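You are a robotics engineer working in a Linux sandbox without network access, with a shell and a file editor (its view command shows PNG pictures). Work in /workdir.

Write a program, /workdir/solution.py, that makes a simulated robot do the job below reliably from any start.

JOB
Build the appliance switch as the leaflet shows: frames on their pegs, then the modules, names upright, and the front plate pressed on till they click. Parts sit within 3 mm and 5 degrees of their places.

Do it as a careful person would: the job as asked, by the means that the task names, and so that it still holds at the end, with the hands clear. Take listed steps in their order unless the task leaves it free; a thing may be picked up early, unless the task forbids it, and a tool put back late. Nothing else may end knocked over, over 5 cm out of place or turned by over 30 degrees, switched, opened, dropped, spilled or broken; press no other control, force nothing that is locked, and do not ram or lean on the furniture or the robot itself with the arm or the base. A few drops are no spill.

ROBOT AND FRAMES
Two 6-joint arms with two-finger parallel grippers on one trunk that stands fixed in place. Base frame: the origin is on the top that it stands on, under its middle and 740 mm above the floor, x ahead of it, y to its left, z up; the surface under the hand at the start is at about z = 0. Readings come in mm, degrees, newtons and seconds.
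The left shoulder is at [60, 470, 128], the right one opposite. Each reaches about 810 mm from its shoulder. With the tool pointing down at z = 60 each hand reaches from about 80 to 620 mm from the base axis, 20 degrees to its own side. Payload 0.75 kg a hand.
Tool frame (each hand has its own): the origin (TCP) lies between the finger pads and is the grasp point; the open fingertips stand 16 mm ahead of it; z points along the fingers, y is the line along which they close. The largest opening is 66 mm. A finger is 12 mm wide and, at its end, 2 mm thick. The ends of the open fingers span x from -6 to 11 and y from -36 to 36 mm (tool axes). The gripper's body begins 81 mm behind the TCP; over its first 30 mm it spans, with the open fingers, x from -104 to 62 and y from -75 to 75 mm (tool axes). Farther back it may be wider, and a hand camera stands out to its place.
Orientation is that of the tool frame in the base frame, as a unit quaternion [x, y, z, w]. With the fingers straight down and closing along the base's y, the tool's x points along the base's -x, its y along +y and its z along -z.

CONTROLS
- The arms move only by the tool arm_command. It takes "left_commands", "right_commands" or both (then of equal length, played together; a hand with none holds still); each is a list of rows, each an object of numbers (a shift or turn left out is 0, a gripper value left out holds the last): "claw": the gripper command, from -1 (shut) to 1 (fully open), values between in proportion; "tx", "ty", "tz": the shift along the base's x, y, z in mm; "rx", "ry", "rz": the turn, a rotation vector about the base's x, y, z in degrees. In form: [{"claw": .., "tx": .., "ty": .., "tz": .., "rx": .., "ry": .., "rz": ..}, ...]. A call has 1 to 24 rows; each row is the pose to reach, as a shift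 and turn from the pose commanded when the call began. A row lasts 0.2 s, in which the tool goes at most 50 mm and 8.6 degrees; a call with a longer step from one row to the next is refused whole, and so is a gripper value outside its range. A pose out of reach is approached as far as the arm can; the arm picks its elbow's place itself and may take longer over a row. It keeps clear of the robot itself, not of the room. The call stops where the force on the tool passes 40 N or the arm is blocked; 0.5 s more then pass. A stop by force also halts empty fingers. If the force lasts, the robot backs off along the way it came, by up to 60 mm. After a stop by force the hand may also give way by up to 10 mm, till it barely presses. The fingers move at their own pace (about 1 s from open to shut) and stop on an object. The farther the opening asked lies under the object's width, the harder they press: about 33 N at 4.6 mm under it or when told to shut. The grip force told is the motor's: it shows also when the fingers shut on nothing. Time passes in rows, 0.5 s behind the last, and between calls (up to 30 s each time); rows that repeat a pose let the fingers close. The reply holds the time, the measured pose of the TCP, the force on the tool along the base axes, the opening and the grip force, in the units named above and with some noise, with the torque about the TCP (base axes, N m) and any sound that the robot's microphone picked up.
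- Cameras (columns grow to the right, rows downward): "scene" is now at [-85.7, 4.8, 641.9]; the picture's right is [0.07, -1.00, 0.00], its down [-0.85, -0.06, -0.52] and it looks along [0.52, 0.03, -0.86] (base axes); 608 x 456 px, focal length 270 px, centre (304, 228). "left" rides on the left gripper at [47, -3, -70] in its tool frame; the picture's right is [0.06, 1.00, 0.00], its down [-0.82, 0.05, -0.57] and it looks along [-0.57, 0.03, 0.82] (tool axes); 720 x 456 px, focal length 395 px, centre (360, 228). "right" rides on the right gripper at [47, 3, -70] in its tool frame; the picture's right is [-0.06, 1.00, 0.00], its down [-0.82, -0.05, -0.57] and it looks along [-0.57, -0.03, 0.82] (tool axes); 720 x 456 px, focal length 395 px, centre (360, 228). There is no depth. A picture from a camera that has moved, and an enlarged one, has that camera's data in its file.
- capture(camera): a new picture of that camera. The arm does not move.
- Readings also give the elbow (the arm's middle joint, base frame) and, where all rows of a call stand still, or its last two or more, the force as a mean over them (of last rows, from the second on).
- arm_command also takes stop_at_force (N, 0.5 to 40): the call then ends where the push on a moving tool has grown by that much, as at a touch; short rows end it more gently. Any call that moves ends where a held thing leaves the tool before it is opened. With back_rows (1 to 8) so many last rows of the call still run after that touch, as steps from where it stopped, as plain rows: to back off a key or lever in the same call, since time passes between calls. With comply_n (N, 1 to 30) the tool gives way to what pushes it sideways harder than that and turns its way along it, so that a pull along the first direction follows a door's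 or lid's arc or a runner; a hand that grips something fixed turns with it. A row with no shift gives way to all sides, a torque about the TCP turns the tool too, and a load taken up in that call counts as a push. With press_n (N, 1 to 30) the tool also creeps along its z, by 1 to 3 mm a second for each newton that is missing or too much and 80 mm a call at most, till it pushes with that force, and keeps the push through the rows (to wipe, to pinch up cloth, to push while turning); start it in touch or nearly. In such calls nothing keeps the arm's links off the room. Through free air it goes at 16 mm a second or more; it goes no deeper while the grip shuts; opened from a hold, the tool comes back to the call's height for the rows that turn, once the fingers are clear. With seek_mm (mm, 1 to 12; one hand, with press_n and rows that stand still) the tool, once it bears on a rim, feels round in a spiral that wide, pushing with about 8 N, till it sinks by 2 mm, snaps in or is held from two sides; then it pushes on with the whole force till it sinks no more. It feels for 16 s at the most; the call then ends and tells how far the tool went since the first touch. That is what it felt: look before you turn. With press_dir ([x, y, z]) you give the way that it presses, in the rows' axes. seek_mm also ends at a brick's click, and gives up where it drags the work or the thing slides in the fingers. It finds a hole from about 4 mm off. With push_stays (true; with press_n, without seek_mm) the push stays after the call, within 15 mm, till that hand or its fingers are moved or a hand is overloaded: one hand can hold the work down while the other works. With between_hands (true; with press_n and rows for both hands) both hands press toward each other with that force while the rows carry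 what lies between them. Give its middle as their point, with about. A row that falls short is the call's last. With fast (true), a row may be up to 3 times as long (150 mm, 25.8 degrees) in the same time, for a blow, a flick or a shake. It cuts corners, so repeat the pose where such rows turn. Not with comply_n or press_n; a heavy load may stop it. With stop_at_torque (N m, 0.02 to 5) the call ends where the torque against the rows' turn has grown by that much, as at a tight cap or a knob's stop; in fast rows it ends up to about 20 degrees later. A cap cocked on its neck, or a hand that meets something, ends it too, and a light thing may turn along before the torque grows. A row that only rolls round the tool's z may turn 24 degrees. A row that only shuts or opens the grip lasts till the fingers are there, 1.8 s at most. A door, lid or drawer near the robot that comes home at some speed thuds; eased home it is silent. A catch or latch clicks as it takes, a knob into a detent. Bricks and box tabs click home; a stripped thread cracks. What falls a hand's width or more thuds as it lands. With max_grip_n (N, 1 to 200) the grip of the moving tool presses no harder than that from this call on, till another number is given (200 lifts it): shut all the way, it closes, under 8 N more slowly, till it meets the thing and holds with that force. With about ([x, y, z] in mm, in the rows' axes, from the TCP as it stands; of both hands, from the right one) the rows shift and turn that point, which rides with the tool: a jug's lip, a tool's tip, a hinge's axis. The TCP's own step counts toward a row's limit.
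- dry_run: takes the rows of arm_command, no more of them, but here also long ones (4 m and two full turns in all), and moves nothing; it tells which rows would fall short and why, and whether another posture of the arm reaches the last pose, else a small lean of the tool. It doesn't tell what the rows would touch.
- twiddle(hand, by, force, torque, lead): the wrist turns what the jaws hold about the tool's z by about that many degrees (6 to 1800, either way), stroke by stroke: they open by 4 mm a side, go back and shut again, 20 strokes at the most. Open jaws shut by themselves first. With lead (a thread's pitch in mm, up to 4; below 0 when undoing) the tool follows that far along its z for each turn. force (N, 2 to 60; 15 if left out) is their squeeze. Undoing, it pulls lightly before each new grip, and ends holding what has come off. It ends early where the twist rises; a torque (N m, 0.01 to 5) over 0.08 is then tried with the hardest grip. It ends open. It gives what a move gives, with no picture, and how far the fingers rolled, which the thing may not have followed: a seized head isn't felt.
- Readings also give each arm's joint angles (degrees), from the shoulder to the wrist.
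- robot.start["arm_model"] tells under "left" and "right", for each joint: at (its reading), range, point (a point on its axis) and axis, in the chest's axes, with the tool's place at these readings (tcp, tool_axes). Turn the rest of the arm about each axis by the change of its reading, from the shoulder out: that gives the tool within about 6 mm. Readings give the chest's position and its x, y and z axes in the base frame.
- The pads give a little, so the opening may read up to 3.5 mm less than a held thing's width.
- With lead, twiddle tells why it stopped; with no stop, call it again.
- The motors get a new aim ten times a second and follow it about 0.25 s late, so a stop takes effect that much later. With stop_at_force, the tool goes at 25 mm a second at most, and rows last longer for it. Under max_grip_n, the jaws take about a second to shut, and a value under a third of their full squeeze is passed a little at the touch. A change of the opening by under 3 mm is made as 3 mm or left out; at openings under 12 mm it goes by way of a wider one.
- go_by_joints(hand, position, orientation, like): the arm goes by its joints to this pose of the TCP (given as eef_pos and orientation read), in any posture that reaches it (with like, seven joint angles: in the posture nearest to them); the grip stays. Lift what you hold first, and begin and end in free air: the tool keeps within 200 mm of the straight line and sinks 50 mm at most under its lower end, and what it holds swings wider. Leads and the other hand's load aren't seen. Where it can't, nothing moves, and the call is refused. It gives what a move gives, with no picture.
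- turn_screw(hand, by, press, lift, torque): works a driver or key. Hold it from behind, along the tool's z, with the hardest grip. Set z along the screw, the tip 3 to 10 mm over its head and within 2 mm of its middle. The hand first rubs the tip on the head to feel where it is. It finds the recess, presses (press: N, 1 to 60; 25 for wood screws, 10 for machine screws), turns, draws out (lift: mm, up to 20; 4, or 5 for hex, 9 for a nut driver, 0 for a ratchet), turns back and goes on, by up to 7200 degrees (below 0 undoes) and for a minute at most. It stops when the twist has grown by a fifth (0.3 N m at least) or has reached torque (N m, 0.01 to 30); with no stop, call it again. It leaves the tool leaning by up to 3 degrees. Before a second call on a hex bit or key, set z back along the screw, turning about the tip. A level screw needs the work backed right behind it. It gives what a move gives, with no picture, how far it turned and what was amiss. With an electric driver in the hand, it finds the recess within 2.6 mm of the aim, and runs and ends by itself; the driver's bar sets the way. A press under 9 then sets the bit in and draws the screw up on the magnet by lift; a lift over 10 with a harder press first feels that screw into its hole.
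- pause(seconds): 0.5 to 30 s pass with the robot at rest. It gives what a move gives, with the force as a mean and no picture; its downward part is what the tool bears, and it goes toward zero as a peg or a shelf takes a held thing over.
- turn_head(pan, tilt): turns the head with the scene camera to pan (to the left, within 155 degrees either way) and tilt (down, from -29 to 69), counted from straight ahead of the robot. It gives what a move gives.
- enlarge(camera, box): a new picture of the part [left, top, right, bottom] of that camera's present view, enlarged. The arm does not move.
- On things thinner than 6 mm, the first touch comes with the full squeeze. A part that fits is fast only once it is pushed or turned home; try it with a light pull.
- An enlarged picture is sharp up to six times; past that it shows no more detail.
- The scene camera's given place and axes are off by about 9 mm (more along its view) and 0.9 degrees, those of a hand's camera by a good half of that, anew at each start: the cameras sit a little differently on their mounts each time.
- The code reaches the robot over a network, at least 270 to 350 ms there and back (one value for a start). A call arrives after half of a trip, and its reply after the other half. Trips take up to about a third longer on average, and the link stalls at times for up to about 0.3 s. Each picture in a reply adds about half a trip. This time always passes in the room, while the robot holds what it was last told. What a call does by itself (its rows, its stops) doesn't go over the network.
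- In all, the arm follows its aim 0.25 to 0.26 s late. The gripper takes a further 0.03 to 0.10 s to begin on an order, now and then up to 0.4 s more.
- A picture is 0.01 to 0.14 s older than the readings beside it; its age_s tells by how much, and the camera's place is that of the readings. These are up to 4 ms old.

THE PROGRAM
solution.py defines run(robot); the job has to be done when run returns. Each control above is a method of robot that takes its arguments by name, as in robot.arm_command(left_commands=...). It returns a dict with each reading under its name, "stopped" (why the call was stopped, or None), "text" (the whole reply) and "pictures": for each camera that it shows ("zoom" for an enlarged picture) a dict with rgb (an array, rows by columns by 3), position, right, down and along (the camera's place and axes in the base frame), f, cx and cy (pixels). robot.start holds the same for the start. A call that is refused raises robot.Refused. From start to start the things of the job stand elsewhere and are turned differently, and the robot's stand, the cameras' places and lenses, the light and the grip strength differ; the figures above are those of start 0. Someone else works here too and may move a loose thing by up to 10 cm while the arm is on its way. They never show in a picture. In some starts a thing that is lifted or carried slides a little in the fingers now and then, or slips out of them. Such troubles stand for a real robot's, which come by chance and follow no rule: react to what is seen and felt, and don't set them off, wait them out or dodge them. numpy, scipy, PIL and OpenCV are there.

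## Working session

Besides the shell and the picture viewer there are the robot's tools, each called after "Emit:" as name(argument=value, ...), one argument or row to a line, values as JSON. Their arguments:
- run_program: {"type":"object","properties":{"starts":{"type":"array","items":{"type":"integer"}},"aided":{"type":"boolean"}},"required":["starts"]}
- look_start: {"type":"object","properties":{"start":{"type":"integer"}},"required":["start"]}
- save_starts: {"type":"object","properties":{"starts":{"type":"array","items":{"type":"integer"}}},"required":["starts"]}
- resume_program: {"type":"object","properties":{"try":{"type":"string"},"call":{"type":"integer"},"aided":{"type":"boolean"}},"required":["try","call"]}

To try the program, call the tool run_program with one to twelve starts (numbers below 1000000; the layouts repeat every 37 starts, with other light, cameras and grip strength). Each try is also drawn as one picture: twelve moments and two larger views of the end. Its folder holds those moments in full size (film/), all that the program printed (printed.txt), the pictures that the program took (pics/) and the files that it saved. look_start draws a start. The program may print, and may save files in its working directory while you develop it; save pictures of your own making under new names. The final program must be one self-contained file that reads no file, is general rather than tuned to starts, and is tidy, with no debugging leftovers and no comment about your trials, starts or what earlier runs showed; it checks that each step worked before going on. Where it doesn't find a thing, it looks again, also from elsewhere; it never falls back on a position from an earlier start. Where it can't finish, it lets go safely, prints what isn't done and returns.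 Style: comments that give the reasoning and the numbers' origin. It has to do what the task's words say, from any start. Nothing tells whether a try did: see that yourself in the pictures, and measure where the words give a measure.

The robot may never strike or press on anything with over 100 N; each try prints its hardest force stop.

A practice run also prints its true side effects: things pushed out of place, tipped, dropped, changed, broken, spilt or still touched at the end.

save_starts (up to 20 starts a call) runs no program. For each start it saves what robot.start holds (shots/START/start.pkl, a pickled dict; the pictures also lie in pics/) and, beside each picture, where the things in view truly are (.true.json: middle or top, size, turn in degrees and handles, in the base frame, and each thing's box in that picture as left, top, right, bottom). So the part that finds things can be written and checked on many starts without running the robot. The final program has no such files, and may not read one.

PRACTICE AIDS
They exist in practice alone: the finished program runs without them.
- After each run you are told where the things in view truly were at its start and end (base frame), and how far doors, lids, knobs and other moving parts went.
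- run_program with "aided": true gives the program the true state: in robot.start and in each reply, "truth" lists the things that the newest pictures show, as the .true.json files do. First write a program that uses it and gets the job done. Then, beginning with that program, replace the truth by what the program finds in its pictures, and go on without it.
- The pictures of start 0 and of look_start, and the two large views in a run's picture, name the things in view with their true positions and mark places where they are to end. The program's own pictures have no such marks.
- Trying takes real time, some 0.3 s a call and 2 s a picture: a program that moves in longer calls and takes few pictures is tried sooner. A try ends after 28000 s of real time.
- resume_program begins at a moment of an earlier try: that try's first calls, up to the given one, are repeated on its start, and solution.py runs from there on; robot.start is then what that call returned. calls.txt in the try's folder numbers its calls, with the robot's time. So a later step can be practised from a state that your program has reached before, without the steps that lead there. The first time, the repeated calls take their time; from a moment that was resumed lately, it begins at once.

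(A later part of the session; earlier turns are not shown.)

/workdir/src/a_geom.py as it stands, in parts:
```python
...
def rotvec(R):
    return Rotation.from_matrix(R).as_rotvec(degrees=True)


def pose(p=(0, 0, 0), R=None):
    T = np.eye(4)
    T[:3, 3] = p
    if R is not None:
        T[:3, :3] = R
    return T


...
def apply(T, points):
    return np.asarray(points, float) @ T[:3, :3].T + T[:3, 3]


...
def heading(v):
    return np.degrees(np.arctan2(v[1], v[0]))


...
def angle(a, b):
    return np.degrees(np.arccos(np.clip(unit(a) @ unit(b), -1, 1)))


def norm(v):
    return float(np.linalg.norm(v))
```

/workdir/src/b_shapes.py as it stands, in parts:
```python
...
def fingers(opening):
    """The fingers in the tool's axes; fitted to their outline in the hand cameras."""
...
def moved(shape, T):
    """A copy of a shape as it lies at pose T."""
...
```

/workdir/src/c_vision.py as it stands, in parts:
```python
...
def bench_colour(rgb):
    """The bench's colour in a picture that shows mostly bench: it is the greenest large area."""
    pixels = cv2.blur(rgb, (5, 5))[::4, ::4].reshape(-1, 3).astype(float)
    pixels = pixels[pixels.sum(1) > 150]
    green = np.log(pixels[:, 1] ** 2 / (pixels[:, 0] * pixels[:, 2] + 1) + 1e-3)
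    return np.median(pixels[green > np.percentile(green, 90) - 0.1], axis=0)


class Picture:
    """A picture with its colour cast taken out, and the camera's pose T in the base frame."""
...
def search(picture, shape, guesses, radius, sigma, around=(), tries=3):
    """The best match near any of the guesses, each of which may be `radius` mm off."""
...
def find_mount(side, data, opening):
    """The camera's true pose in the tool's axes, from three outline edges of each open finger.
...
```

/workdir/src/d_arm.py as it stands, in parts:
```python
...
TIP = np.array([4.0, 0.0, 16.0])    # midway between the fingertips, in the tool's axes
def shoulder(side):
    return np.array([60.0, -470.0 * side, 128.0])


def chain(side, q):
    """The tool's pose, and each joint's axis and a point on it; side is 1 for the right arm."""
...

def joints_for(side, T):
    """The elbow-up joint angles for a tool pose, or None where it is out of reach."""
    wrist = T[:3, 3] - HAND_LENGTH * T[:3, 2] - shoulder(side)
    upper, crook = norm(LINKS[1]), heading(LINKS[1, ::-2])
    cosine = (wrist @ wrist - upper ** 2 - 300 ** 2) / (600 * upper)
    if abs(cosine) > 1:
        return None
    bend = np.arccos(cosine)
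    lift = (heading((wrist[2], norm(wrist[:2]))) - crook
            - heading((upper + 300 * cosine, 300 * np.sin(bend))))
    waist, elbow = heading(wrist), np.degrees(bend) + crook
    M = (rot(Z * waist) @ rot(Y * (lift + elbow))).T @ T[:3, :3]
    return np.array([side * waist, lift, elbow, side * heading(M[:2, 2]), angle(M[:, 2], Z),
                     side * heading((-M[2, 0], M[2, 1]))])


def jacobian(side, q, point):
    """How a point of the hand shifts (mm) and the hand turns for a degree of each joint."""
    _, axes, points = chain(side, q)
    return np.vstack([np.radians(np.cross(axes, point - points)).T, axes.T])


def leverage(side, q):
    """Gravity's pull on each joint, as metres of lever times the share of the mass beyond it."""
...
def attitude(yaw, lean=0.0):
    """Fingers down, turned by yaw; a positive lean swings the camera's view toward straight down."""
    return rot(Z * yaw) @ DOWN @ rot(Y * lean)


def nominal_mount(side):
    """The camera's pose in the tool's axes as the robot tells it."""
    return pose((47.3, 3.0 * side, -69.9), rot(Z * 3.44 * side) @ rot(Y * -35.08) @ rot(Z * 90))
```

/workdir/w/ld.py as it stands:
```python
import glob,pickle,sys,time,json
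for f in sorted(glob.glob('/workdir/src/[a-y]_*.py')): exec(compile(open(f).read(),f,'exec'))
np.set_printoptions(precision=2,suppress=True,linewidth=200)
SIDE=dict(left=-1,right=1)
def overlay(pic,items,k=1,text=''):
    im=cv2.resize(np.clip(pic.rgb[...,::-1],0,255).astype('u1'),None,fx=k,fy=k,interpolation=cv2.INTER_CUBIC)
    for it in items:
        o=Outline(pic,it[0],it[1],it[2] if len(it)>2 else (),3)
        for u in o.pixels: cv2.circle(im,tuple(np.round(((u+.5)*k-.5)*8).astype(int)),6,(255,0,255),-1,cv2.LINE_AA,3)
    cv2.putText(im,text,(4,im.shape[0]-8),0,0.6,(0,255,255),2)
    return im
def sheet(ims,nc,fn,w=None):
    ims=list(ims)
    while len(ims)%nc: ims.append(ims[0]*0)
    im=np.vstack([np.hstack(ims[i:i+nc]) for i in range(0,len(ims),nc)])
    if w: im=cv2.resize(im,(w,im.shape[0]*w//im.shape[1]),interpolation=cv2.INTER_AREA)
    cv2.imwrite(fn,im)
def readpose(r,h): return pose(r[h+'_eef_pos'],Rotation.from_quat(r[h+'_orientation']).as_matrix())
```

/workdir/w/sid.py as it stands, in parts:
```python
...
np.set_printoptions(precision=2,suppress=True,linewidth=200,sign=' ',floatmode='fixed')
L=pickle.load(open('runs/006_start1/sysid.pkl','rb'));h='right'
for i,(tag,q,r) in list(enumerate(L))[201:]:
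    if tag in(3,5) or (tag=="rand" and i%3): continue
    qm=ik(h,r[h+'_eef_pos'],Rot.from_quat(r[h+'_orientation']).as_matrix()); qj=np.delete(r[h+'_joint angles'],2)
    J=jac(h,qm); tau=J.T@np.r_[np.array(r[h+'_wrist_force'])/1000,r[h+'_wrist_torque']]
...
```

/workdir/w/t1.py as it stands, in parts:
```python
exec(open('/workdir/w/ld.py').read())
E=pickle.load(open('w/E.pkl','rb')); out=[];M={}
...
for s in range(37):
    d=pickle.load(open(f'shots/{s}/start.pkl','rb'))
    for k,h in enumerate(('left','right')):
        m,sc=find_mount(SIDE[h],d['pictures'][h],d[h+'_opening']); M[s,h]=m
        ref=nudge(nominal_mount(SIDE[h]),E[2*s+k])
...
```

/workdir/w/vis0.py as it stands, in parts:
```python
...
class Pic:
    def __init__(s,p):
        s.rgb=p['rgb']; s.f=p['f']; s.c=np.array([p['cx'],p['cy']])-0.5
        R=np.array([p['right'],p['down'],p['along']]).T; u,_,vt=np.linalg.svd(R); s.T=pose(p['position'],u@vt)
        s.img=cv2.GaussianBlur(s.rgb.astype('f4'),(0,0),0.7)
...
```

View /workdir/w/a.png

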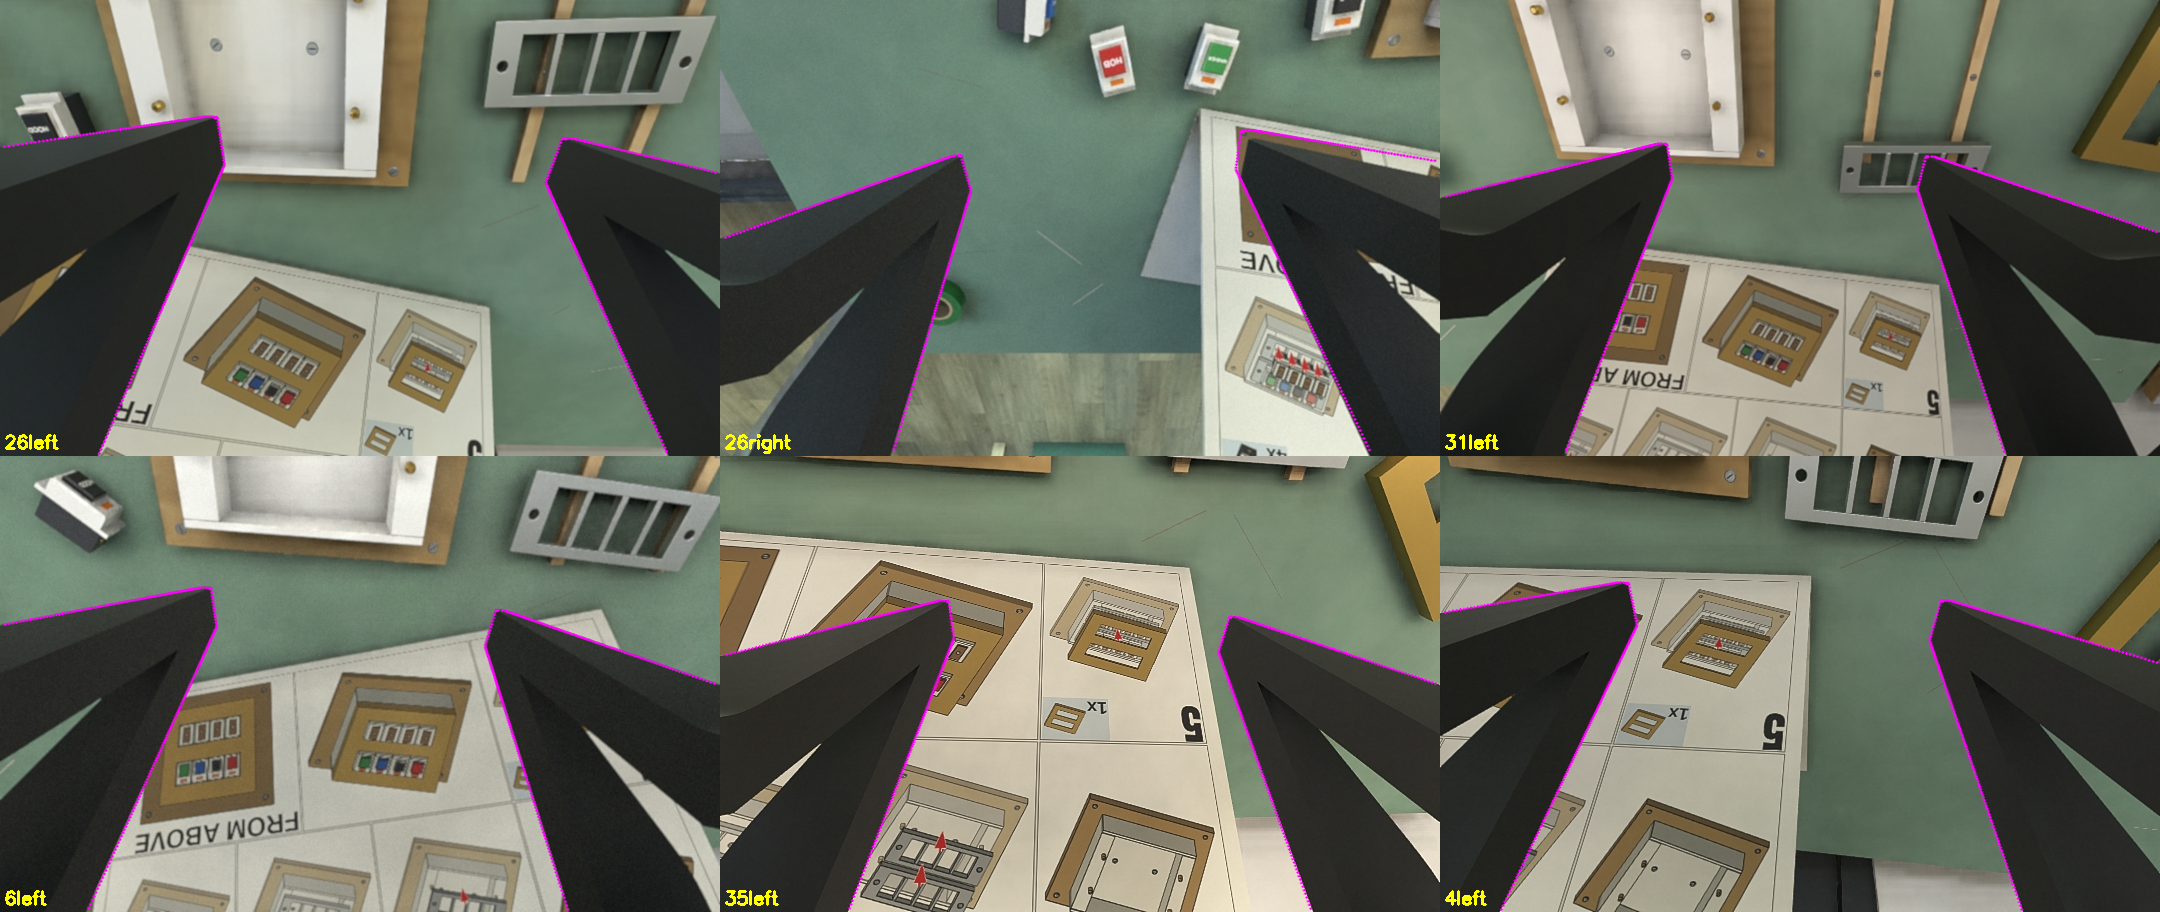

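```bash
cd /workdir; tail -5 src/c_vision.py; cat > w/t2.py <<'EOF'
exec(open('/workdir/w/ld.py').read())
d=pickle.load(open('shots/0/start.pkl','rb'))
print({k:v for k,v in d.items() if k not in('pictures','text','truth')})
for s in range(5):
  d=pickle.load(open(f'shots/{s}/start.pkl','rb'))
  for h in SIDE:
    T=readpose(d,h); p=d['pictures'][h]; C=pose(p['position'],np.c_[p['right'],p['down'],p['along']])
    q=joints_for(SIDE[h],T); print(q-np.delete(d[h+'_joint angles'],2),gap(chain(SIDE[h],q)[0],T),gap(C@inv(nominal_mount(SIDE[h])),T))
print(repr(p['right'].tolist()))
L=pickle.load(open('runs/006_start1/sysid.pkl','rb'));h='right'
for i,(tag,q,r) in list(enumerate(L))[:84]:
    qm=joints_for(1,readpose(r,h)); print(tag,f'{q[tag]:.2f}:{qm[tag]-q[tag]:.2f}',end=' | ')
print()
for i,(tag,q,r) in list(enumerate(L))[201:285]:
    qm=joints_for(1,readpose(r,h)); print(tag,f'{q[tag]:.2f}:{qm[tag]-q[tag]:.2f}',end=' | ')
EOF
python3 w/t2.py
```

```text
        def misfit(e):
            off = ((outline(e)[0] - seen) * across).sum(1)[good] * 4 / reach
            return np.r_[np.sign(off) * np.sqrt(np.log1p(off ** 2)), e / sigma]
        error = least_squares(misfit, error, max_nfev=8).x
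    return nudge(nominal_mount(side), error), np.mean(np.abs(misfit(error)[:-6]) < 1) * good.mean()
{'stopped': None, 't': 0.0, 'left_eef_pos': [286.9, 17.2, 227.6], 'left_orientation': [0.005, 1.0, 0.011, -0.005], 'left_wrist_force': [-0.9, 0.5, -0.6], 'left_wrist_torque': [0.0, 0.03, 0.0], 'left_opening': 66.0, 'left_grasp_force': 0.0, 'left_joint angles': [63.4, 36.4, 0.0, 35.5, 0.0, 109.5, 62.8], 'left_elbow': [161.0, 268.0, 334.0], 'right_eef_pos': [332.9, -252.7, 255.5], 'right_orientation': [-0.002, 1.0, -0.007, -0.007], 'right_wrist_force': [-1.4, 0.2, -0.6], 'right_wrist_torque': [-0.02, 0.03, -0.01], 'right_opening': 66.0, 'right_grasp_force': 0.2, 'right_joint angles': [38.6, -1.1, 0.0, 86.1, -0.1, 96.2, 38.3], 'right_elbow': [102.1, -435.9, 429.1], 'chest position': [-0.1, 0.0, 128.0], 'chest axes': [[1.0, 0.0, 0.0], [0.0, 1.0, 0.0], [0.0, 0.0, 1.0]], 'head pan, tilt': [3.8, 58.9], 'arm_model': {'left': {'at': [63.38, 36.44, 0.0, 35.49, 0.04, 109.46, 62.84], 'range': [[-175.0, 175.0], [-104.0, 70.0], [0.0, 0.0], [2.0, 178.0], [-175.0, 175.0], [-105.0, 126.0], [-175.0, 175.0]], 'point': [[60.0, 470.0, -48.0], [60.0, 470.0, 0.0], [60.0, 470.0, 0.0], [161.3, 267.9, 206.0], [246.5, 97.9, 268.0], [289.1, 12.9, 299.1], [287.9, 15.1, 194.3]], 'axis': [[0.0, 0.0, -1.0], [0.894, 0.4481, 0.0], [0.0, 0.0, 0.0], [0.894, 0.4481, 0.0], [-0.426, 0.8499, -0.3102], [0.8941, 0.4479, -0.0007], [0.0115, -0.0214, 0.9997]], 'slides': [False, False, False, False, False, False, False], 'tcp': [286.9, 17.2, 99.4], 'tool_axes': [[-0.9999, 0.0087, 0.0109], [0.0089, 0.9997, 0.0213], [-0.0107, 0.0214, -0.9997]]}, 'right': {'at': [38.56, -1.06, 0.0, 86.07, -0.06, 96.18, 38.31], 'range': [[-175.0, 175.0], [-104.0, 70.0], [0.0, 0.0], [2.0, 178.0], [-175.0, 175.0], [-105.0, 126.0], [-175.0,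 175.0]], 'point': [[60.0, -470.0, -48.0], [60.0, -470.0, 0.0], [60.0, -470.0, 0.0], [102.2, -436.3, 301.1], [258.0, -312.1, 318.5], [335.9, -250.0, 327.2], [334.3, -251.5, 222.5]], 'axis': [[0.0, 0.0, 1.0], [-0.6234, 0.7819, 0.0], [0.0, 0.0, 0.0], [-0.6234, 0.7819, 0.0], [0.7789, 0.621, 0.087], [-0.6233, 0.782, -0.0011], [-0.0155, -0.0138, -0.9998]], 'slides': [False, False, False, False, False, False, False], 'tcp': [332.9, -252.8, 127.5], 'tool_axes': [[-0.9999, -0.0035, 0.0148], [-0.0037, 0.9999, -0.0138], [-0.0148, -0.0138, -0.9998]]}}}
[ 0.01  0.08 -0.12 -0.06  0.02  0.01] [ 0. -0. -0. -0. -0. -0.] [-0.55 -0.39  0.56  0.03  0.06  0.13]
[ 0.    0.03 -0.03 -0.03 -0.08  0.06] [ 0.  0. -0.  0. -0.  0.] [ 0.47  0.54 -0.95  0.08  0.05  0.05]
[-0.02 -0.04  0.08 -0.07 -0.12  0.03] [ 0. -0. -0. -0. -0. -0.] [-0.6   0.82  1.11 -0.03 -0.04  0.03]
[ 0.    0.07 -0.06 -0.04  0.01 -0.04] [ 0.  0. -0.  0. -0. -0.] [ 0.72 -0.71 -0.79 -0.07 -0.14  0.03]
[ 0.05  0.06 -0.04 -0.09 -0.02 -0.  ] [ 0. -0. -0. -0. -0. -0.] [ 0.65 -0.41  0.9  -0.18 -0.01  0.03]
[ 0.02  0.03 -0.01 -0.01  0.1   0.09] [ 0.  0. -0.  0. -0. -0.] [-0.84 -0.21 -0.94 -0.11 -0.06  0.01]
[-0.03 -0.04  0.02 -0.01 -0.14  0.1 ] [-0.  0.  0.  0.  0.  0.] [ 0.88 -0.42  0.81 -0.09  0.08 -0.04]
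[-0.08  0.03 -0.02  0.08 -0.02  0.  ] [ 0.  0. -0.  0. -0.  0.] [-1.67  0.36 -1.35 -0.09 -0.07  0.01]
[ 0.07  0.06  0.03 -0.04  0.03  0.04] [ 0. -0. -0. -0. -0.  0.] [-0.21  0.47  0.6  -0.04  0.   -0.1 ]
[ 0.06  0.01  0.06 -0.1  -0.03  0.01] [ 0.  0. -0.  0. -0.  0.] [ 0.24 -0.8  -0.62  0.02  0.03 -0.06]
[0.0549, 0.9984, -0.0183]
0 64.68:-0.51 | 0 64.93:-0.74 | 0 65.18:-0.98 | 0 65.43:-1.21 | 0 65.68:-1.45 | 0 65.93:-1.72 | 0 65.68:-1.46 | 0 65.43:-1.19 | 0 65.18:-0.94 | 0 64.93:-1.03 | 0 64.68:-0.99 | 0 64.43:-0.78 | 0 64.18:-1.05 | 0 63.93:-0.93 | 0 63.68:-0.83 | 0 63.43:-0.94 | 0 63.18:-0.89 | 0 62.93:-0.96 | 0 63.18:-1.21 | 0 63.43:-1.46 | 0 63.68:-1.70 | 0 63.93:-1.74 | 0 64.18:-1.74 | 0 64.43:-1.79 | 0 64.68:-1.75 | 0 64.93:-1.69 | 0 65.18:-1.68 | 0 65.43:-1.73 | 1 46.43:1.03 | 1 46.68:0.65 | 1 46.93:0.45 | 1 47.18:0.27 | 1 47.43:0.18 | 1 47.68:0.57 | 1 47.43:0.88 | 1 47.18:1.18 | 1 46.93:1.32 | 1 46.68:1.61 | 1 46.43:1.97 | 1 46.18:2.03 | 1 45.93:2.43 | 1 45.68:2.56 | 1 45.43:2.32 | 1 45.18:2.22 | 1 44.93:2.45 | 1 44.68:2.43 | 1 44.93:2.22 | 1 45.18:1.93 | 1 45.43:1.79 | 1 45.68:1.43 | 1 45.93:1.30 | 1 46.18:0.98 | 1 46.43:0.70 | 1 46.68:0.98 | 1 46.93:0.56 | 1 47.18:0.30 | 2 38.31:1.11 | 2 38.56:0.86 | 2 38.81:0.17 | 2 39.06:0.61 | 2 39.31:0.47 | 2 39.56:0.07 | 2 39.31:0.45 | 2 39.06:0.38 | 2 38.81:0.83 | 2 38.56:0.20 | 2 38.31:0.37 | 2 38.06:0.09 | 2 37.81:0.14 | 2 37.56:0.52 | 2 37.31:0.71 | 2 37.06:-0.50 | 2 36.81:-0.10 | 2 36.56:0.53 | 2 36.81:0.31 | 2 37.06:0.17 | 2 37.31:0.70 | 2 37.56:0.51 | 2 37.81:0.33 | 2 38.06:0.44 | 2 38.31:1.00 | 2 38.56:0.75 | 2 38.81:0.78 | 2 39.06:0.46 | 
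0 49.43:-0.03 | 0 49.68:-0.34 | 0 49.93:-0.12 | 0 50.18:-0.42 | 0 50.43:-0.57 | 0 50.68:-0.36 | 0 50.43:-0.18 | 0 50.18:0.05 | 0 49.93:0.32 | 0 49.68:0.31 | 0 49.43:0.40 | 0 49.18:0.45 | 0 48.93:0.52 | 0 48.68:0.49 | 0 48.43:0.30 | 0 48.18:0.38 | 0 47.93:0.52 | 0 47.68:0.31 | 0 47.93:0.05 | 0 48.18:-0.12 | 0 48.43:-0.21 | 0 48.68:-0.44 | 0 48.93:-0.26 | 0 49.18:-0.32 | 0 49.43:-0.18 | 0 49.68:-0.08 | 0 49.93:-0.39 | 0 50.18:-0.43 | 1 -8.51:0.33 | 1 -8.26:0.12 | 1 -8.01:-0.02 | 1 -7.76:0.03 | 1 -7.51:0.10 | 1 -7.26:0.05 | 1 -7.51:0.40 | 1 -7.76:0.66 | 1 -8.01:0.94 | 1 -8.26:1.03 | 1 -8.51:0.99 | 1 -8.76:1.15 | 1 -9.01:1.02 | 1 -9.26:1.10 | 1 -9.51:0.87 | 1 -9.76:0.83 | 1 -10.01:1.03 | 1 -10.26:0.72 | 1 -10.01:0.49 | 1 -9.76:0.18 | 1 -9.51:-0.03 | 1 -9.26:-0.19 | 1 -9.01:0.15 | 1 -8.76:0.02 | 1 -8.51:-0.03 | 1 -8.26:0.11 | 1 -8.01:-0.03 | 1 -7.76:0.10 | 2 121.31:0.30 | 2 121.56:0.21 | 2 121.81:0.10 | 2 122.06:0.11 | 2 122.31:-0.04 | 2 122.56:0.28 | 2 122.31:0.56 | 2 122.06:0.70 | 2 121.81:0.98 | 2 121.56:0.86 | 2 121.31:0.70 | 2 121.06:0.71 | 2 120.81:0.70 | 2 120.56:0.77 | 2 120.31:0.54 | 2 120.06:0.73 | 2 119.81:0.69 | 2 119.56:0.61 | 2 119.81:0.32 | 2 120.06:0.03 | 2 120.31:0.01 | 2 120.56:0.11 | 2 120.81:-0.04 | 2 121.06:0.18 | 2 121.31:0.35 | 2 121.56:0.20 | 2 121.81:0.18 | 2 122.06:0.09 | 
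```

```bash
cd /workdir; cat > w/t2.py <<'EOF'
exec(open('/workdir/w/ld.py').read())
L=pickle.load(open('runs/006_start1/sysid.pkl','rb'));h='right'
print(L[170][2]['text'])
for part in (L[:201],L[201:]):
    E=[];Tq=[];F=[]
    for tag,q,r in part:
        qm=np.delete(r[h+'_joint angles'],2); T=readpose(r,h)
        J=jacobian(1,qm,T[:3,3]); w=np.r_[r[h+'_wrist_force'],r[h+'_wrist_torque']]
        tau=np.degrees(J[:3].T@w[:3])/1000+J[3:].T@w[3:]
        E.append(qm-q);Tq.append(tau);F.append(w)
    E=np.array(E);Tq=np.array(Tq);F=np.array(F)
    print('q',qm,'lev',leverage(1,qm)); print(F[168:171],F.std(0))
    for j in range(6):
        A=np.c_[E[:,j],np.ones(len(E))]; c=np.linalg.lstsq(A,Tq[:,j],rcond=None)[0]; res=Tq[:,j]-A@c
        print(j,'Nm/deg %.3f  zero at e=%.2f  res %.3f Nm = %.2f deg (rand %.2f); e range'%(c[0],-c[1]/c[0],res.std(),res.std()/abs(c[0]),res[171:].std()/abs(c[0])),np.percentile(E[:,j],[5,95]),np.percentile(Tq[:,j],[5,95]))
EOF
python3 w/t2.py
```

```text
t: 182.4
left_eef_pos: [265.6, 115.1, 284.6]
left_orientation: [0.002, 1.0, 0.01, -0.004]
left_wrist_force: [0.6, -0.7, 0.2]
left_mean force: [0.07, 0.12, 0.1]
left_wrist_torque: [0.0, 0.04, 0.01]
left_opening: 66.0
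left_grasp_force: 0.0
left_joint angles: [60.0, 12.8, 0.0, 62.3, -0.1, 106.1, 59.6]
left_elbow: [122.0, 361.9, 407.1]
right_eef_pos: [293.6, -28.5, 106.4]
right_orientation: [-0.69, 0.704, -0.096, -0.139]
right_wrist_force: [-0.9, -1.6, -1.2]
right_mean force: [-0.72, -1.83, -0.55]
right_wrist_torque: [0.13, 0.03, 0.07]
right_opening: 66.0
right_grasp_force: 0.0
right_joint angles: [64.1, 48.3, 0.0, 39.4, -5.3, 111.0, -25.9]
right_elbow: [175.0, -233.1, 283.0]
right joints allow a turn about the tool's z of: [200.0, -150.0]
chest position: [-0.1, 0.0, 128.0]
chest axes: [[1.0, 0.0, 0.0], [0.0, 1.0, 0.0], [0.0, 0.0, 1.0]]
head pan, tilt: [8.4, 61.7]
q [ 63.5  48.8  37.5  -6.6 109.4 -27.8] lev [ 0.    1.1   0.43  0.01 -0.02  0.  ]
[[-1.2  -2.5  -0.7   0.16  0.03  0.05]
 [-2.   -2.8  -0.4   0.15  0.01  0.09]
 [-0.9  -1.6  -1.2   0.13  0.03  0.07]] [4.09 8.12 1.96 0.09 0.07 0.05]
0 Nm/deg 0.296  zero at e=-1.22  res 0.319 Nm = 1.08 deg (rand 1.33); e range [-1.79 -0.98] [-0.63  0.47]
1 Nm/deg 0.054  zero at e=-3.71  res 1.056 Nm = 19.69 deg (rand 21.06); e range [0.7  2.29] [-1.34  1.87]
2 Nm/deg -0.129  zero at e=2.34  res 1.910 Nm = 14.81 deg (rand 17.46); e range [-0.26  0.84] [-2.75  3.14]
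3 Nm/deg 0.140  zero at e=-0.02  res 0.120 Nm = 0.86 deg (rand 1.25); e range [-0.31  0.2 ] [-0.21  0.17]
4 Nm/deg 2.268  zero at e=0.12  res 1.468 Nm = 0.65 deg (rand 0.87); e range [-0.22  0.65] [-2.41  2.55]
5 Nm/deg 0.185  zero at e=-0.02  res 0.040 Nm = 0.22 deg (rand 0.23); e range [-0.45  0.25] [-0.1   0.09]
q [ 49.6  -7.6 121.3  -0.2  67.1 -41.6] lev [ 0.    0.47  0.42  0.   -0.    0.  ]
[[ 0.6  -0.5   0.1  -0.04  0.07  0.07]
 [ 1.2  -0.7  -0.3   0.03  0.07  0.06]
 [ 0.1   0.4  -0.2  -0.01  0.05  0.07]] [2.04 2.32 1.39 0.08 0.07 0.07]
0 Nm/deg 0.678  zero at e=0.02  res 0.169 Nm = 0.25 deg (rand 0.24); e range [-0.38  0.37] [-0.36  0.33]
1 Nm/deg 0.713  zero at e=0.41  res 0.349 Nm = 0.49 deg (rand 0.75); e range [0.06 0.96] [-0.57  0.71]
2 Nm/deg 3.114  zero at e=0.57  res 0.853 Nm = 0.27 deg (rand 0.27); e range [0.14 0.94] [-1.81  1.69]
3 Nm/deg 0.368  zero at e=0.01  res 0.147 Nm = 0.40 deg (rand 0.52); e range [-0.3  0.1] [-0.29  0.22]
4 Nm/deg 1.307  zero at e=0.05  res 0.522 Nm = 0.40 deg (rand 0.60); e range [-0.29  0.31] [-1.04  0.78]
5 Nm/deg 0.126  zero at e=0.07  res 0.059 Nm = 0.47 deg (rand 0.49); e range [-0.48  0.28] [-0.11  0.1 ]
```

```bash
cd /workdir; cat > src/e_motion.py <<'EOF'


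# ---------------------------------------------------------------------------------------------
# Moving. Two things stand between a command and the fingertips. Each joint rests anywhere within a
# band of friction round its aim, so every row leads each joint by that band in the way it turns.
# And each joint truly stands a degree or two off its reading, which the pictures reveal.
# ---------------------------------------------------------------------------------------------

class Arm:
    def __init__(self, robot, name):
        self.robot, self.name, self.side = robot, name, 1 if name == "right" else -1
        self.lead = np.zeros(6)             # how far each joint's aim is ahead of it, sag aside
        self.error = np.zeros(12)           # joint offsets, then how far each gives to gravity
        self.take(robot.start)
        data = robot.start["pictures"][name]
        self.told_mount = inv(self.told) @ self.camera_told(data)
        self.bench = bench_colour(data["rgb"])
        self.mount = find_mount(self.side, data, self.opening)[0]
        self.load = []                      # the held thing's solids, in the tool's axes

    @staticmethod
    def camera_told(data):
        return pose(data["position"],
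                    Rotation.from_matrix(np.c_[data["right"], data["down"], data["along"]]).as_matrix())

    def take(self, reply):
        self.reply = reply
        self.told = pose(reply[self.name + "_eef_pos"],
                         Rotation.from_quat(reply[self.name + "_orientation"]).as_matrix())
        self.q = joints_for(self.side, self.told, True)
        self.opening = reply[self.name + "_opening"]

    def deviation(self, q):
        return self.error[:6] + self.error[6:] * leverage(self.side, q)

    @property
    def T(self):
        """Where the tool truly is."""
        return chain(self.side, self.q + self.deviation(self.q))[0]

    def reading_for(self, T):
        q = joints_for(self.side, T, True)
        return q - self.deviation(q - self.deviation(q))

    def sag(self, q):
        return np.array([0, 1.2, 1.0, 0, 0, 0]) * leverage(self.side, q)

    def friction(self, q):
        return (np.array([0.38, 0.15, 0.3, 0.25, 0.25, 0.4])
                + np.array([0, 0.7, 0, 0, 0, 0]) * np.abs(leverage(self.side, q)))

    def path(self, T, pace):
        """Readings along a straight line to T; the hand turns as the joints would turn it."""
        here, goal = self.T, self.reading_for(T)
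        turn = np.abs(goal - self.q)[[0, 3, 4, 5]].max() + angle(here[:3, 2], T[:3, 2]) / 2
        rows = int(np.ceil(max(norm(T[:3, 3] - here[:3, 3]) / pace, turn / 5.5, 0.01)))
        # The first and last rows are half as long, so that a held thing isn't jerked.
        shares = np.r_[np.arange(0.5, rows) / rows, 1] if rows > 1 else [1]
        way = []
        for s in shares:
            q = self.q + s * (goal - self.q)
            R = chain(self.side, q + self.deviation(q))[0][:3, :3]
            way.append(self.reading_for(pose(here[:3, 3] + s * (T - here)[:3, 3], R)))
        return way

    def send(self, way, claw=None, touching=False, **options):
        """Plays a list of joint readings as one call; returns the reply."""
        before, lead = self.q, self.lead
        origin = chain(self.side, before + lead - self.sag(before))[0]
        rows, last = [], before
        for q in way:
            lead = np.where(np.abs(q - last) > 0.02, np.sign(q - last) * self.friction(q), lead)
            step = gap(chain(self.side, q + lead - self.sag(q))[0], origin)
            rows.append(dict(zip(("tx", "ty", "tz", "rx", "ry", "rz"), map(float, step))))
            if claw is not None:
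                rows[-1]["claw"] = claw
            last = q
        self.take(self.robot.arm_command(**{self.name + "_commands": rows}, **options))
        TRACE.append((self.name, before, self.lead, np.array(way), lead, self.q, self.reply["text"]))
        band = self.friction(self.q)
        self.lead = lead + last - self.q
        if not touching:
            slid = np.abs(self.q - before) > 0.25
            self.lead = np.where(slid, lead, np.clip(self.lead, -band, band))
        return self.reply

    def off(self, T):
        """How far the hand is from T: mm at the fingertips, with a degree counted as 1 mm."""
        step = gap(T, self.T)
        return max(norm(apply(T, TIP) - apply(self.T, TIP)), norm(step[3:]))

    def move(self, T, within=6.0, pace=36.0, tries=4):
        for _ in range(tries):
            way = self.path(T, pace)
            for i in range(0, len(way), 24):
                if self.send(way[i:i + 24])["stopped"]:
                    return False
            if self.off(T) < within:
                return True
        return False

    def open_to(self, width, **options):
        rows = [{"claw": float(np.clip(width / 33 - 1, -1, 1))}]
        self.take(self.robot.arm_command(**{self.name + "_commands": rows}, **options))

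    def look(self):
        data = self.robot.capture(camera=self.name)["pictures"][self.name]
        self.told = self.camera_told(data) @ inv(self.told_mount)
        self.q = joints_for(self.side, self.told, True)
        SHOTS.append(dict(name=self.name, data=data, q=self.q, opening=self.opening, lead=self.lead,
                          T=self.T @ self.mount, mount=self.mount))
        return Picture(data, self.T @ self.mount, self.bench,
                       moved(fingers(self.opening) + self.load, self.T))

    def view(self, target, distance, R, up=10.0):
        """The tool's pose from which the camera sees a point `up` degrees above its axis."""
        ray = np.array([0, -np.sin(np.radians(up)), np.cos(np.radians(up))])
        return pose(target - R @ apply(self.mount, distance * ray), R)
EOF
python3 - <<'EOF'
import re
s=open('/workdir/src/d_arm.py').read()
s=s.replace('''def joints_for(side, T):
    """The elbow-up joint angles for a tool pose, or None where it is out of reach."""''','''def joints_for(side, T, nearest=False):
    """The elbow-up joint angles for a tool pose; out of reach, None or else the nearest."""''')
s=s.replace('''    if abs(cosine) > 1:
        return None
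''','''    if abs(cosine) > 1 and not nearest:
        return None
    cosine = np.clip(cosine, -1, 1)
''')
open('/workdir/src/d_arm.py','w').write(s)
EOF
cat > w/mk.sh <<'EOF'
#!/bin/bash
# usage: mk.sh experiment.py  -> solution.py = src + dev helpers + experiment
cd /workdir; cat src/[a-y]_*.py w/dev.py "$@" > solution.py
EOF
chmod +x w/mk.sh
cat > w/dev.py <<'EOF'


import pickle
np.set_printoptions(precision=2,suppress=True,linewidth=200)
TRACE=[];SHOTS=[]
def dump(**k):
    shots=[dict(s,data=dict(s['data'],rgb=cv2.imencode('.jpg',s['data']['rgb'],[1,97,cv2.IMWRITE_JPEG_SAMPLING_FACTOR,cv2.IMWRITE_JPEG_SAMPLING_FACTOR_444])[1])) for s in SHOTS]
    pickle.dump(dict(trace=TRACE,shots=shots,**k),open('log.pkl','wb'))
EOF
cat >> w/ld.py <<'EOF'
TRACE=[];SHOTS=[]
def load(run):
    L=pickle.load(open(glob.glob(f'/workdir/runs/{run}*/log.pkl')[0],'rb'))
    for s in L['shots']: s['data']['rgb']=cv2.imdecode(s['data']['rgb'],1)
    return L
EOF
cat > w/x1.py <<'EOF'
def run(robot):
    L,R=Arm(robot,'left'),Arm(robot,'right')
    things=robot.start['truth']
    box=np.array([275,-45,45.])
    fr=[t['centre'] for t in things if 'frame' in t['name']]
    extra=[]
    def park(a): a.move(pose((230,-430*a.side,230),attitude(0)))
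    def tryview(a,target,d,yaw,lean,up=12,side=0):
        Rm=attitude(yaw,lean)@rot(X*side); T=a.view(np.array(target,float),d,Rm,up)
        q=joints_for(a.side,T)
        if q is None or q[2]<25 or q[4]>120 or q[1]>65 or abs(q[5])>168 or apply(T,TIP)[2]<75: print('skip',a.name,target,d,yaw,lean,q); return
        a.move(T,3); a.look(); SHOTS[-1]['target']=target
    for a in (L,R):
        o=R if a is L else L
        park(o)
        s=a.side
        for d,yaw,lean,side in ((230,0,10,0),(200,30,0,0),(170,60,-10,0),(230,60,10,0),(200,90,0,0),(170,90,-20,0),(260,90,-20,0),(170,90,-10,15),(170,90,-10,-15),(200,120,-10,0),(180,160,-10,0),(200,90,15,0),(160,90,0,0),(180,-20,0,0),(300,50,-5,0)):
            tryview(a,box,d,yaw*s,lean,12,side)
        names=('frame','plate') if a is L else ('module',)
        for t in things:
            if any(n in t['name'] for n in names):
                c=t['centre']; w=heading(np.array(c)-shoulder(s))
                for d,yaw,lean in (((170,w,0),(220,w+70,10),(170,w-70,-15)) if a is L else ((140,w+np.random.default_rng(int(c[0])).uniform(-60,60),0),)):
                    tryview(a,c,d,yaw,lean)
    # the grippers as seen by the other cameras
    R.move(pose((250,-150,150),attitude(0))); L.move(pose((250,250,200),attitude(-90,-35))); L.look()
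    extra.append(robot.enlarge(camera='scene',box=[300,60,600,285])['pictures']['zoom'])
    R.move(pose((250,-150,150),attitude(90))); L.look()
    extra.append(robot.enlarge(camera='scene',box=[300,60,600,285])['pictures']['zoom'])
    dump(things=things,extra=extra,Rq=R.q)
EOF
w/mk.sh w/x1.py; python3 -c "
exec(open('w/ld.py').read())
d=pickle.load(open('shots/0/start.pkl','rb'))
class Rb: start=d
a=Arm(Rb,'left'); print(a.T,a.bench); T=a.view(np.array([275,-45,45.]),230,attitude(0,10)); print(T,np.array(a.path(T,36)))
"
```

```text
[[ -1.     0.01  -0.01 286.9 ]
 [  0.01   1.     0.02  17.2 ]
 [  0.01   0.02  -1.   227.6 ]
 [  0.     0.     0.     1.  ]] [126. 145. 120.]
[[ -0.98   0.    -0.17 248.12]
 [  0.     1.     0.   -46.74]
 [  0.17   0.    -0.98 196.8 ]
 [  0.     0.     0.     1.  ]] [[ 63.95  39.42  31.1    1.7  111.23  64.25]
 [ 65.03  50.95  11.22   5.51 120.29  67.77]
 [ 66.12  52.66  11.22   8.9  119.31  70.36]
 [ 66.68  53.53  11.22  10.49 118.84  71.46]]
```

Emit:
run_program(
  starts=[0],
  aided=true,
)

```text
start 0: the program ran to its end; ended at 188 s after 110 calls; force stops 0; side effects: none; picture: runs/007_start0/film.png
truly, at the start (base frame, mm): grid frame middle [153.0, 73.0, 4.0], turned -92.0 degrees; grid frame middle [376.0, 179.0, 12.0], turned -93.0 degrees; red switch module middle [445.0, -231.0, 20.0], turned -48.0 degrees; fuse module middle [153.0, -220.0, 18.0], turned -103.0 degrees; black switch module middle [352.0, -193.0, 20.0], turned -92.0 degrees; fuse module middle [311.0, -260.0, 18.0], turned -48.0 degrees; blue switch module middle [454.0, -378.0, 20.0], turned -98.0 degrees; fuse module middle [297.0, -326.0, 18.0], turned -82.0 degrees; green switch module middle [453.0, -288.0,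 20.0], turned -80.0 degrees; fuse module middle [261.0, -399.0, 18.0], turned -78.0 degrees; brass front plate middle [281.0, 399.0, 8.0], turned 30.0 degrees; grid switch leaflet middle [587.0, 53.0, 133.0], turned -79.0 degrees
truly, at the end (base frame, mm): grid frame middle [153.0, 73.0, 4.0], turned -92.0 degrees; grid frame middle [376.0, 179.0, 12.0], turned -93.0 degrees; red switch module middle [445.0, -231.0, 20.0], turned -48.0 degrees; fuse module middle [153.0, -220.0, 18.0], turned -103.0 degrees; black switch module middle [352.0, -193.0, 20.0], turned -92.0 degrees; fuse module middle [311.0, -260.0, 18.0], turned -48.0 degrees; blue switch module middle [454.0, -378.0, 20.0], turned -98.0 degrees; fuse module middle [297.0, -326.0, 18.0], turned -82.0 degrees; green switch module middle [453.0, -288.0, 20.0], turned -80.0 degrees; fuse module middle [261.0, -399.0, 18.0], turned -78.0 degrees; brass front plate middle [281.0, 399.0, 8.0], turned 30.0 degrees; grid switch leaflet middle [587.0, 53.0, 133.0], turned -79.0 degrees
skip left [275. -45.  45.] 230 0 10 None
skip left [275. -45.  45.] 230 -60 10 None
skip left [275. -45.  45.] 180 -160 -10 [ 59.48  55.54  17.14  10.39 108.87 -97.28]
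skip left [275. -45.  45.] 200 -90 15 None
skip left [153.0, 73.0, 4.0] 170 -146.81580227655638 -15 [ 63.17  11.04 104.6   16.68  63.66 -91.  ]
skip right [445.0, -231.0, 20.0] 140 34.87750950594809 0 [31.71 21.57 90.2   0.   68.23 -3.17]
skip right [153.0, -220.0, 18.0] 140 121.81625193544053 0 [ 67.98  -9.5  132.16   0.    57.34 -53.84]
skip right [352.0, -193.0, 20.0] 140 17.07061416349739 0 [ 44.01  12.99 103.35   0.    63.66  26.94]
skip right [311.0, -260.0, 18.0] 140 -2.003335034341845 0 [ 40.92   0.79 120.39   0.    58.82  42.93]
skip right [454.0, -378.0, 20.0] 140 -33.30861123255272 0 [ 14.03  13.64 102.4    0.    63.96  47.34]
skip right [297.0, -326.0, 18.0] 140 -19.771333095140175 0 [ 32.69  -7.74 130.3    0.    57.44  52.46]
skip right [453.0, -288.0, 20.0] 140 -12.926579662998225 0 [25.54 18.34 95.28  0.   66.38 38.46]
skip right [261.0, -399.0, 18.0] 140 0.6765503282881689 0 [ 20.13 -20.74 142.48   0.    58.26  19.46]
```

```bash
cd /workdir; cat > w/t3.py <<'EOF'
exec(open('/workdir/w/ld.py').read())
L=load('007'); S=L['shots']
M={}
for h in SIDE:
    ss=[s for s in S if s['name']==h]
    m,sc=find_mount(SIDE[h],dict(ss[0]['data'],rgb=np.mean([s['data']['rgb'] for s in ss],0)),66); M[h]=m; print(h,sc,gap(m,ss[0]['mount']),gap(m,nominal_mount(SIDE[h])))
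ims=[];obs=[]
for i,s in enumerate(S):
    if 'target' not in s: continue
    h=s['name']; T=chain(SIDE[h],s['q'])[0]
    p=Picture(s['data'],T@M[h],bench_colour(s['data']['rgb']),moved(fingers(66),T))
    tg=s['target']; t0=time.time()
    if tg[2]==45: kind='box'; g=[pose((270,-43,45),rot(Z*a)) for a in(-96,-90,-84)]; tr=None
    else:
        tr=[t for t in L['things'] if t['centre']==tg][0]; kind='frame' if 'frame' in tr['name'] else 'plate'
        g=[pose((tg[0],tg[1],tr['foot_top_z'][0]),rot(Z*(tr['yaw']+a))) for a in(-4,0,4)]
    m=search(p,SHAPES[kind],g,30,(15,15,15,4,4,5))
    print(i,h,kind,'%.2f %d'%(m.score,m.points),m.T[:3,3],rotvec(m.T[:3,:3]@rot(Z*90)),np.sqrt(np.diag(m.spread)),p.rgb.shape[0]*0+bench_colour(s['data']['rgb']),'%.2fs'%(time.time()-t0))
    ims.append(overlay(p,[(SHAPES[kind],m.T)],text=f'{i} {m.score:.2f}')); obs.append(dict(i=i,h=h,q=s['q'],kind=kind,tr=tr,m=m.T,C=p.T,spread=m.spread,score=m.score,lead=s['lead'],mount=M[h]))
pickle.dump(obs,open('w/obs7.pkl','wb'))
sheet([ims[i] for i in(0,2,4,8,11,14,17,19,22,24,27,30)],3,'w/a.png',2000)
EOF
python3 w/t3.py
```

```text
left 0.9642857142857143 [-0.   -0.04  0.04 -0.01  0.   -0.02] [-1.33 -3.73  7.24 -0.68 -0.41 -0.11]
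right 1.0 [-0.   -0.11  0.02 -0.05  0.01 -0.05] [-2.15 -0.07 -5.04 -0.4   0.3   0.01]
0 left box 0.39 476 [262.37 -56.73  46.56] [2.5  0.07 2.58] [0.31 0.11 0.25 0.19 0.26 0.13] [131. 151. 126.] 0.30s
1 left box 0.26 573 [276.09 -51.89  62.09] [-1.52  1.91  0.44] [0.3  0.17 0.38 0.16 0.29 0.15] [147. 169. 142.] 0.33s
2 left box 0.70 487 [292.17 -57.11  44.76] [0.49 0.42 2.3 ] [0.08 0.09 0.13 0.11 0.17 0.06] [132. 153. 128.] 0.30s
3 left box 0.38 505 [290.56 -48.8   45.57] [-3.19 -1.87  4.02] [0.14 0.28 0.22 0.19 0.14 0.11] [122. 141. 118.] 0.34s
4 left box 0.34 485 [289.47 -41.21  52.97] [-2.14  4.18  0.73] [0.49 0.7  0.92 0.38 0.19 0.2 ] [139. 158. 132.] 0.31s
5 left box 0.51 502 [290.71 -50.77  46.35] [-1.92 -1.07  4.18] [0.15 0.3  0.19 0.17 0.11 0.13] [124. 143. 120.] 0.30s
6 left box 0.38 449 [285.03 -46.29  52.15] [-0.32  0.87  2.03] [0.23 0.27 0.24 0.13 0.17 0.13] [147. 167. 142.] 0.30s
7 left box 0.59 527 [291.58 -58.4   44.62] [0.74 0.68 2.25] [0.1  0.1  0.15 0.13 0.19 0.1 ] [133. 153. 125.] 0.31s
8 left box 0.43 478 [290.39 -52.48  46.43] [-2.87 -2.73  3.76] [0.11 0.27 0.2  0.2  0.14 0.1 ] [154. 177. 150.] 0.28s
9 left box 0.58 500 [290.08 -56.45  44.56] [2.63 0.46 2.53] [0.1  0.14 0.16 0.19 0.14 0.09] [146. 167. 139.] 0.30s
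10 left box 0.34 595 [292.16 -52.38  46.31] [ 2.2  -2.56  2.91] [0.22 0.22 0.79 0.4  0.39 0.14] [141. 161. 135.] 0.35s
11 left frame 0.81 462 [154.5   75.28  -1.02] [0.37 0.54 0.5 ] [0.09 0.13 0.29 0.21 0.48 0.09] [132. 154. 129.] 0.23s
12 left frame 0.87 476 [152.2   77.67  -0.09] [1.05 1.17 0.44] [0.1  0.06 0.25 0.35 0.49 0.1 ] [144. 166. 142.] 0.25s
13 left frame 0.72 558 [375.7  181.69   7.65] [ 0.39  1.1  -0.82] [0.1  0.05 0.19 0.22 0.36 0.09] [129. 148. 124.] 0.27s
14 left frame 0.71 481 [372.78 182.32   7.92] [ 0.9   1.32 -0.89] [0.13 0.07 0.31 0.39 0.7  0.1 ] [134. 154. 129.] 0.25s
15 left frame 0.72 499 [376.   178.78   7.74] [ 0.21  1.06 -1.02] [0.1  0.2  0.27 0.18 0.39 0.09] [147. 167. 140.] 0.25s
16 left plate 0.44 550 [279.36 399.81  -0.06] [  0.3   -0.97 122.75] [0.07 0.08 0.22 0.21 0.23 0.09] [164. 136.  69.] 0.34s
17 left plate 0.32 535 [276.64 399.29   0.94] [  0.83   0.04 122.48] [0.19 0.14 0.33 0.3  0.51 0.16] [179. 160. 115.] 0.33s
18 left plate 0.33 593 [281.48 397.5    1.28] [  1.07   0.93 122.46] [0.09 0.12 0.17 0.15 0.16 0.11] [150. 152. 118.] 0.39s
19 right box 0.27 567 [295.4  -73.15  56.92] [ 2.09 -0.99  3.35] [0.37 0.23 0.65 0.38 0.24 0.25] [127. 145. 117.] 0.31s
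20 right box 0.40 459 [289.8  -67.99  44.56] [-0.51 -3.76  0.08] [0.26 0.12 0.2  0.18 0.26 0.12] [120. 136. 110.] 0.31s
21 right box 0.54 412 [297.89 -62.67  41.37] [-1.42 -4.73 -0.59] [0.13 0.15 0.33 0.27 0.18 0.13] [141. 157. 126.] 0.31s
22 right box 0.31 456 [278.77 -69.93  43.13] [-0.63 -4.22 -0.7 ] [0.48 0.18 0.51 0.23 0.51 0.2 ] [125. 140. 113.] 0.33s
23 right box 0.53 391 [298.49 -60.79  29.24] [ 0.8  -5.77 -1.21] [0.14 0.33 0.41 0.21 0.16 0.1 ] [141. 158. 129.] 0.30s
24 right box 0.34 377 [289.21 -56.68  29.24] [-0.26 -2.44  0.18] [0.34 1.03 0.55 0.72 0.44 0.3 ] [142. 157. 128.] 0.33s
25 right box 0.57 393 [296.21 -68.74  31.77] [-2.53 -2.14  0.54] [0.16 0.28 0.4  0.17 0.24 0.14] [129. 147. 119.] 0.31s
26 right box 0.41 384 [299.24 -61.14  47.91] [-2.21 -1.57  2.76] [0.14 0.59 0.32 0.32 0.28 0.27] [138. 154. 125.] 0.31s
27 right box 0.36 381 [289.82 -60.41  28.43] [-3.81 -2.58  0.79] [0.14 0.95 0.4  0.52 0.36 0.29] [123. 139. 111.] 0.29s
28 right box 0.51 416 [287.97 -60.    24.22] [ 0.3  -5.93 -1.94] [0.36 0.49 0.62 0.3  0.17 0.16] [128. 146. 116.] 0.30s
29 right box 0.31 465 [263.99 -70.57  41.73] [-0.89 -2.76  0.22] [0.32 0.21 0.17 0.15 0.23 0.15] [124. 142. 104.] 0.32s
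30 right box 0.59 404 [299.83 -62.73  35.95] [ 0.47 -7.04 -1.73] [0.13 0.21 0.4  0.15 0.17 0.08] [148. 167. 137.] 0.30s
31 right box 0.55 379 [294.03 -58.54  31.37] [ 1.16 -5.92 -1.2 ] [0.12 0.34 0.28 0.29 0.14 0.11] [135. 152. 125.] 0.28s
32 right box 0.24 497 [265.58 -65.87  46.17] [-0.84 -2.99  0.17] [0.62 0.1  0.21 0.16 0.3  0.17] [138. 158. 128.] 0.29s
33 right box 0.28 495 [285.94 -71.33  41.93] [-0.07 -6.9  -2.49] [0.49 0.23 0.71 0.29 0.55 0.24] [131. 148. 119.] 0.33s
```

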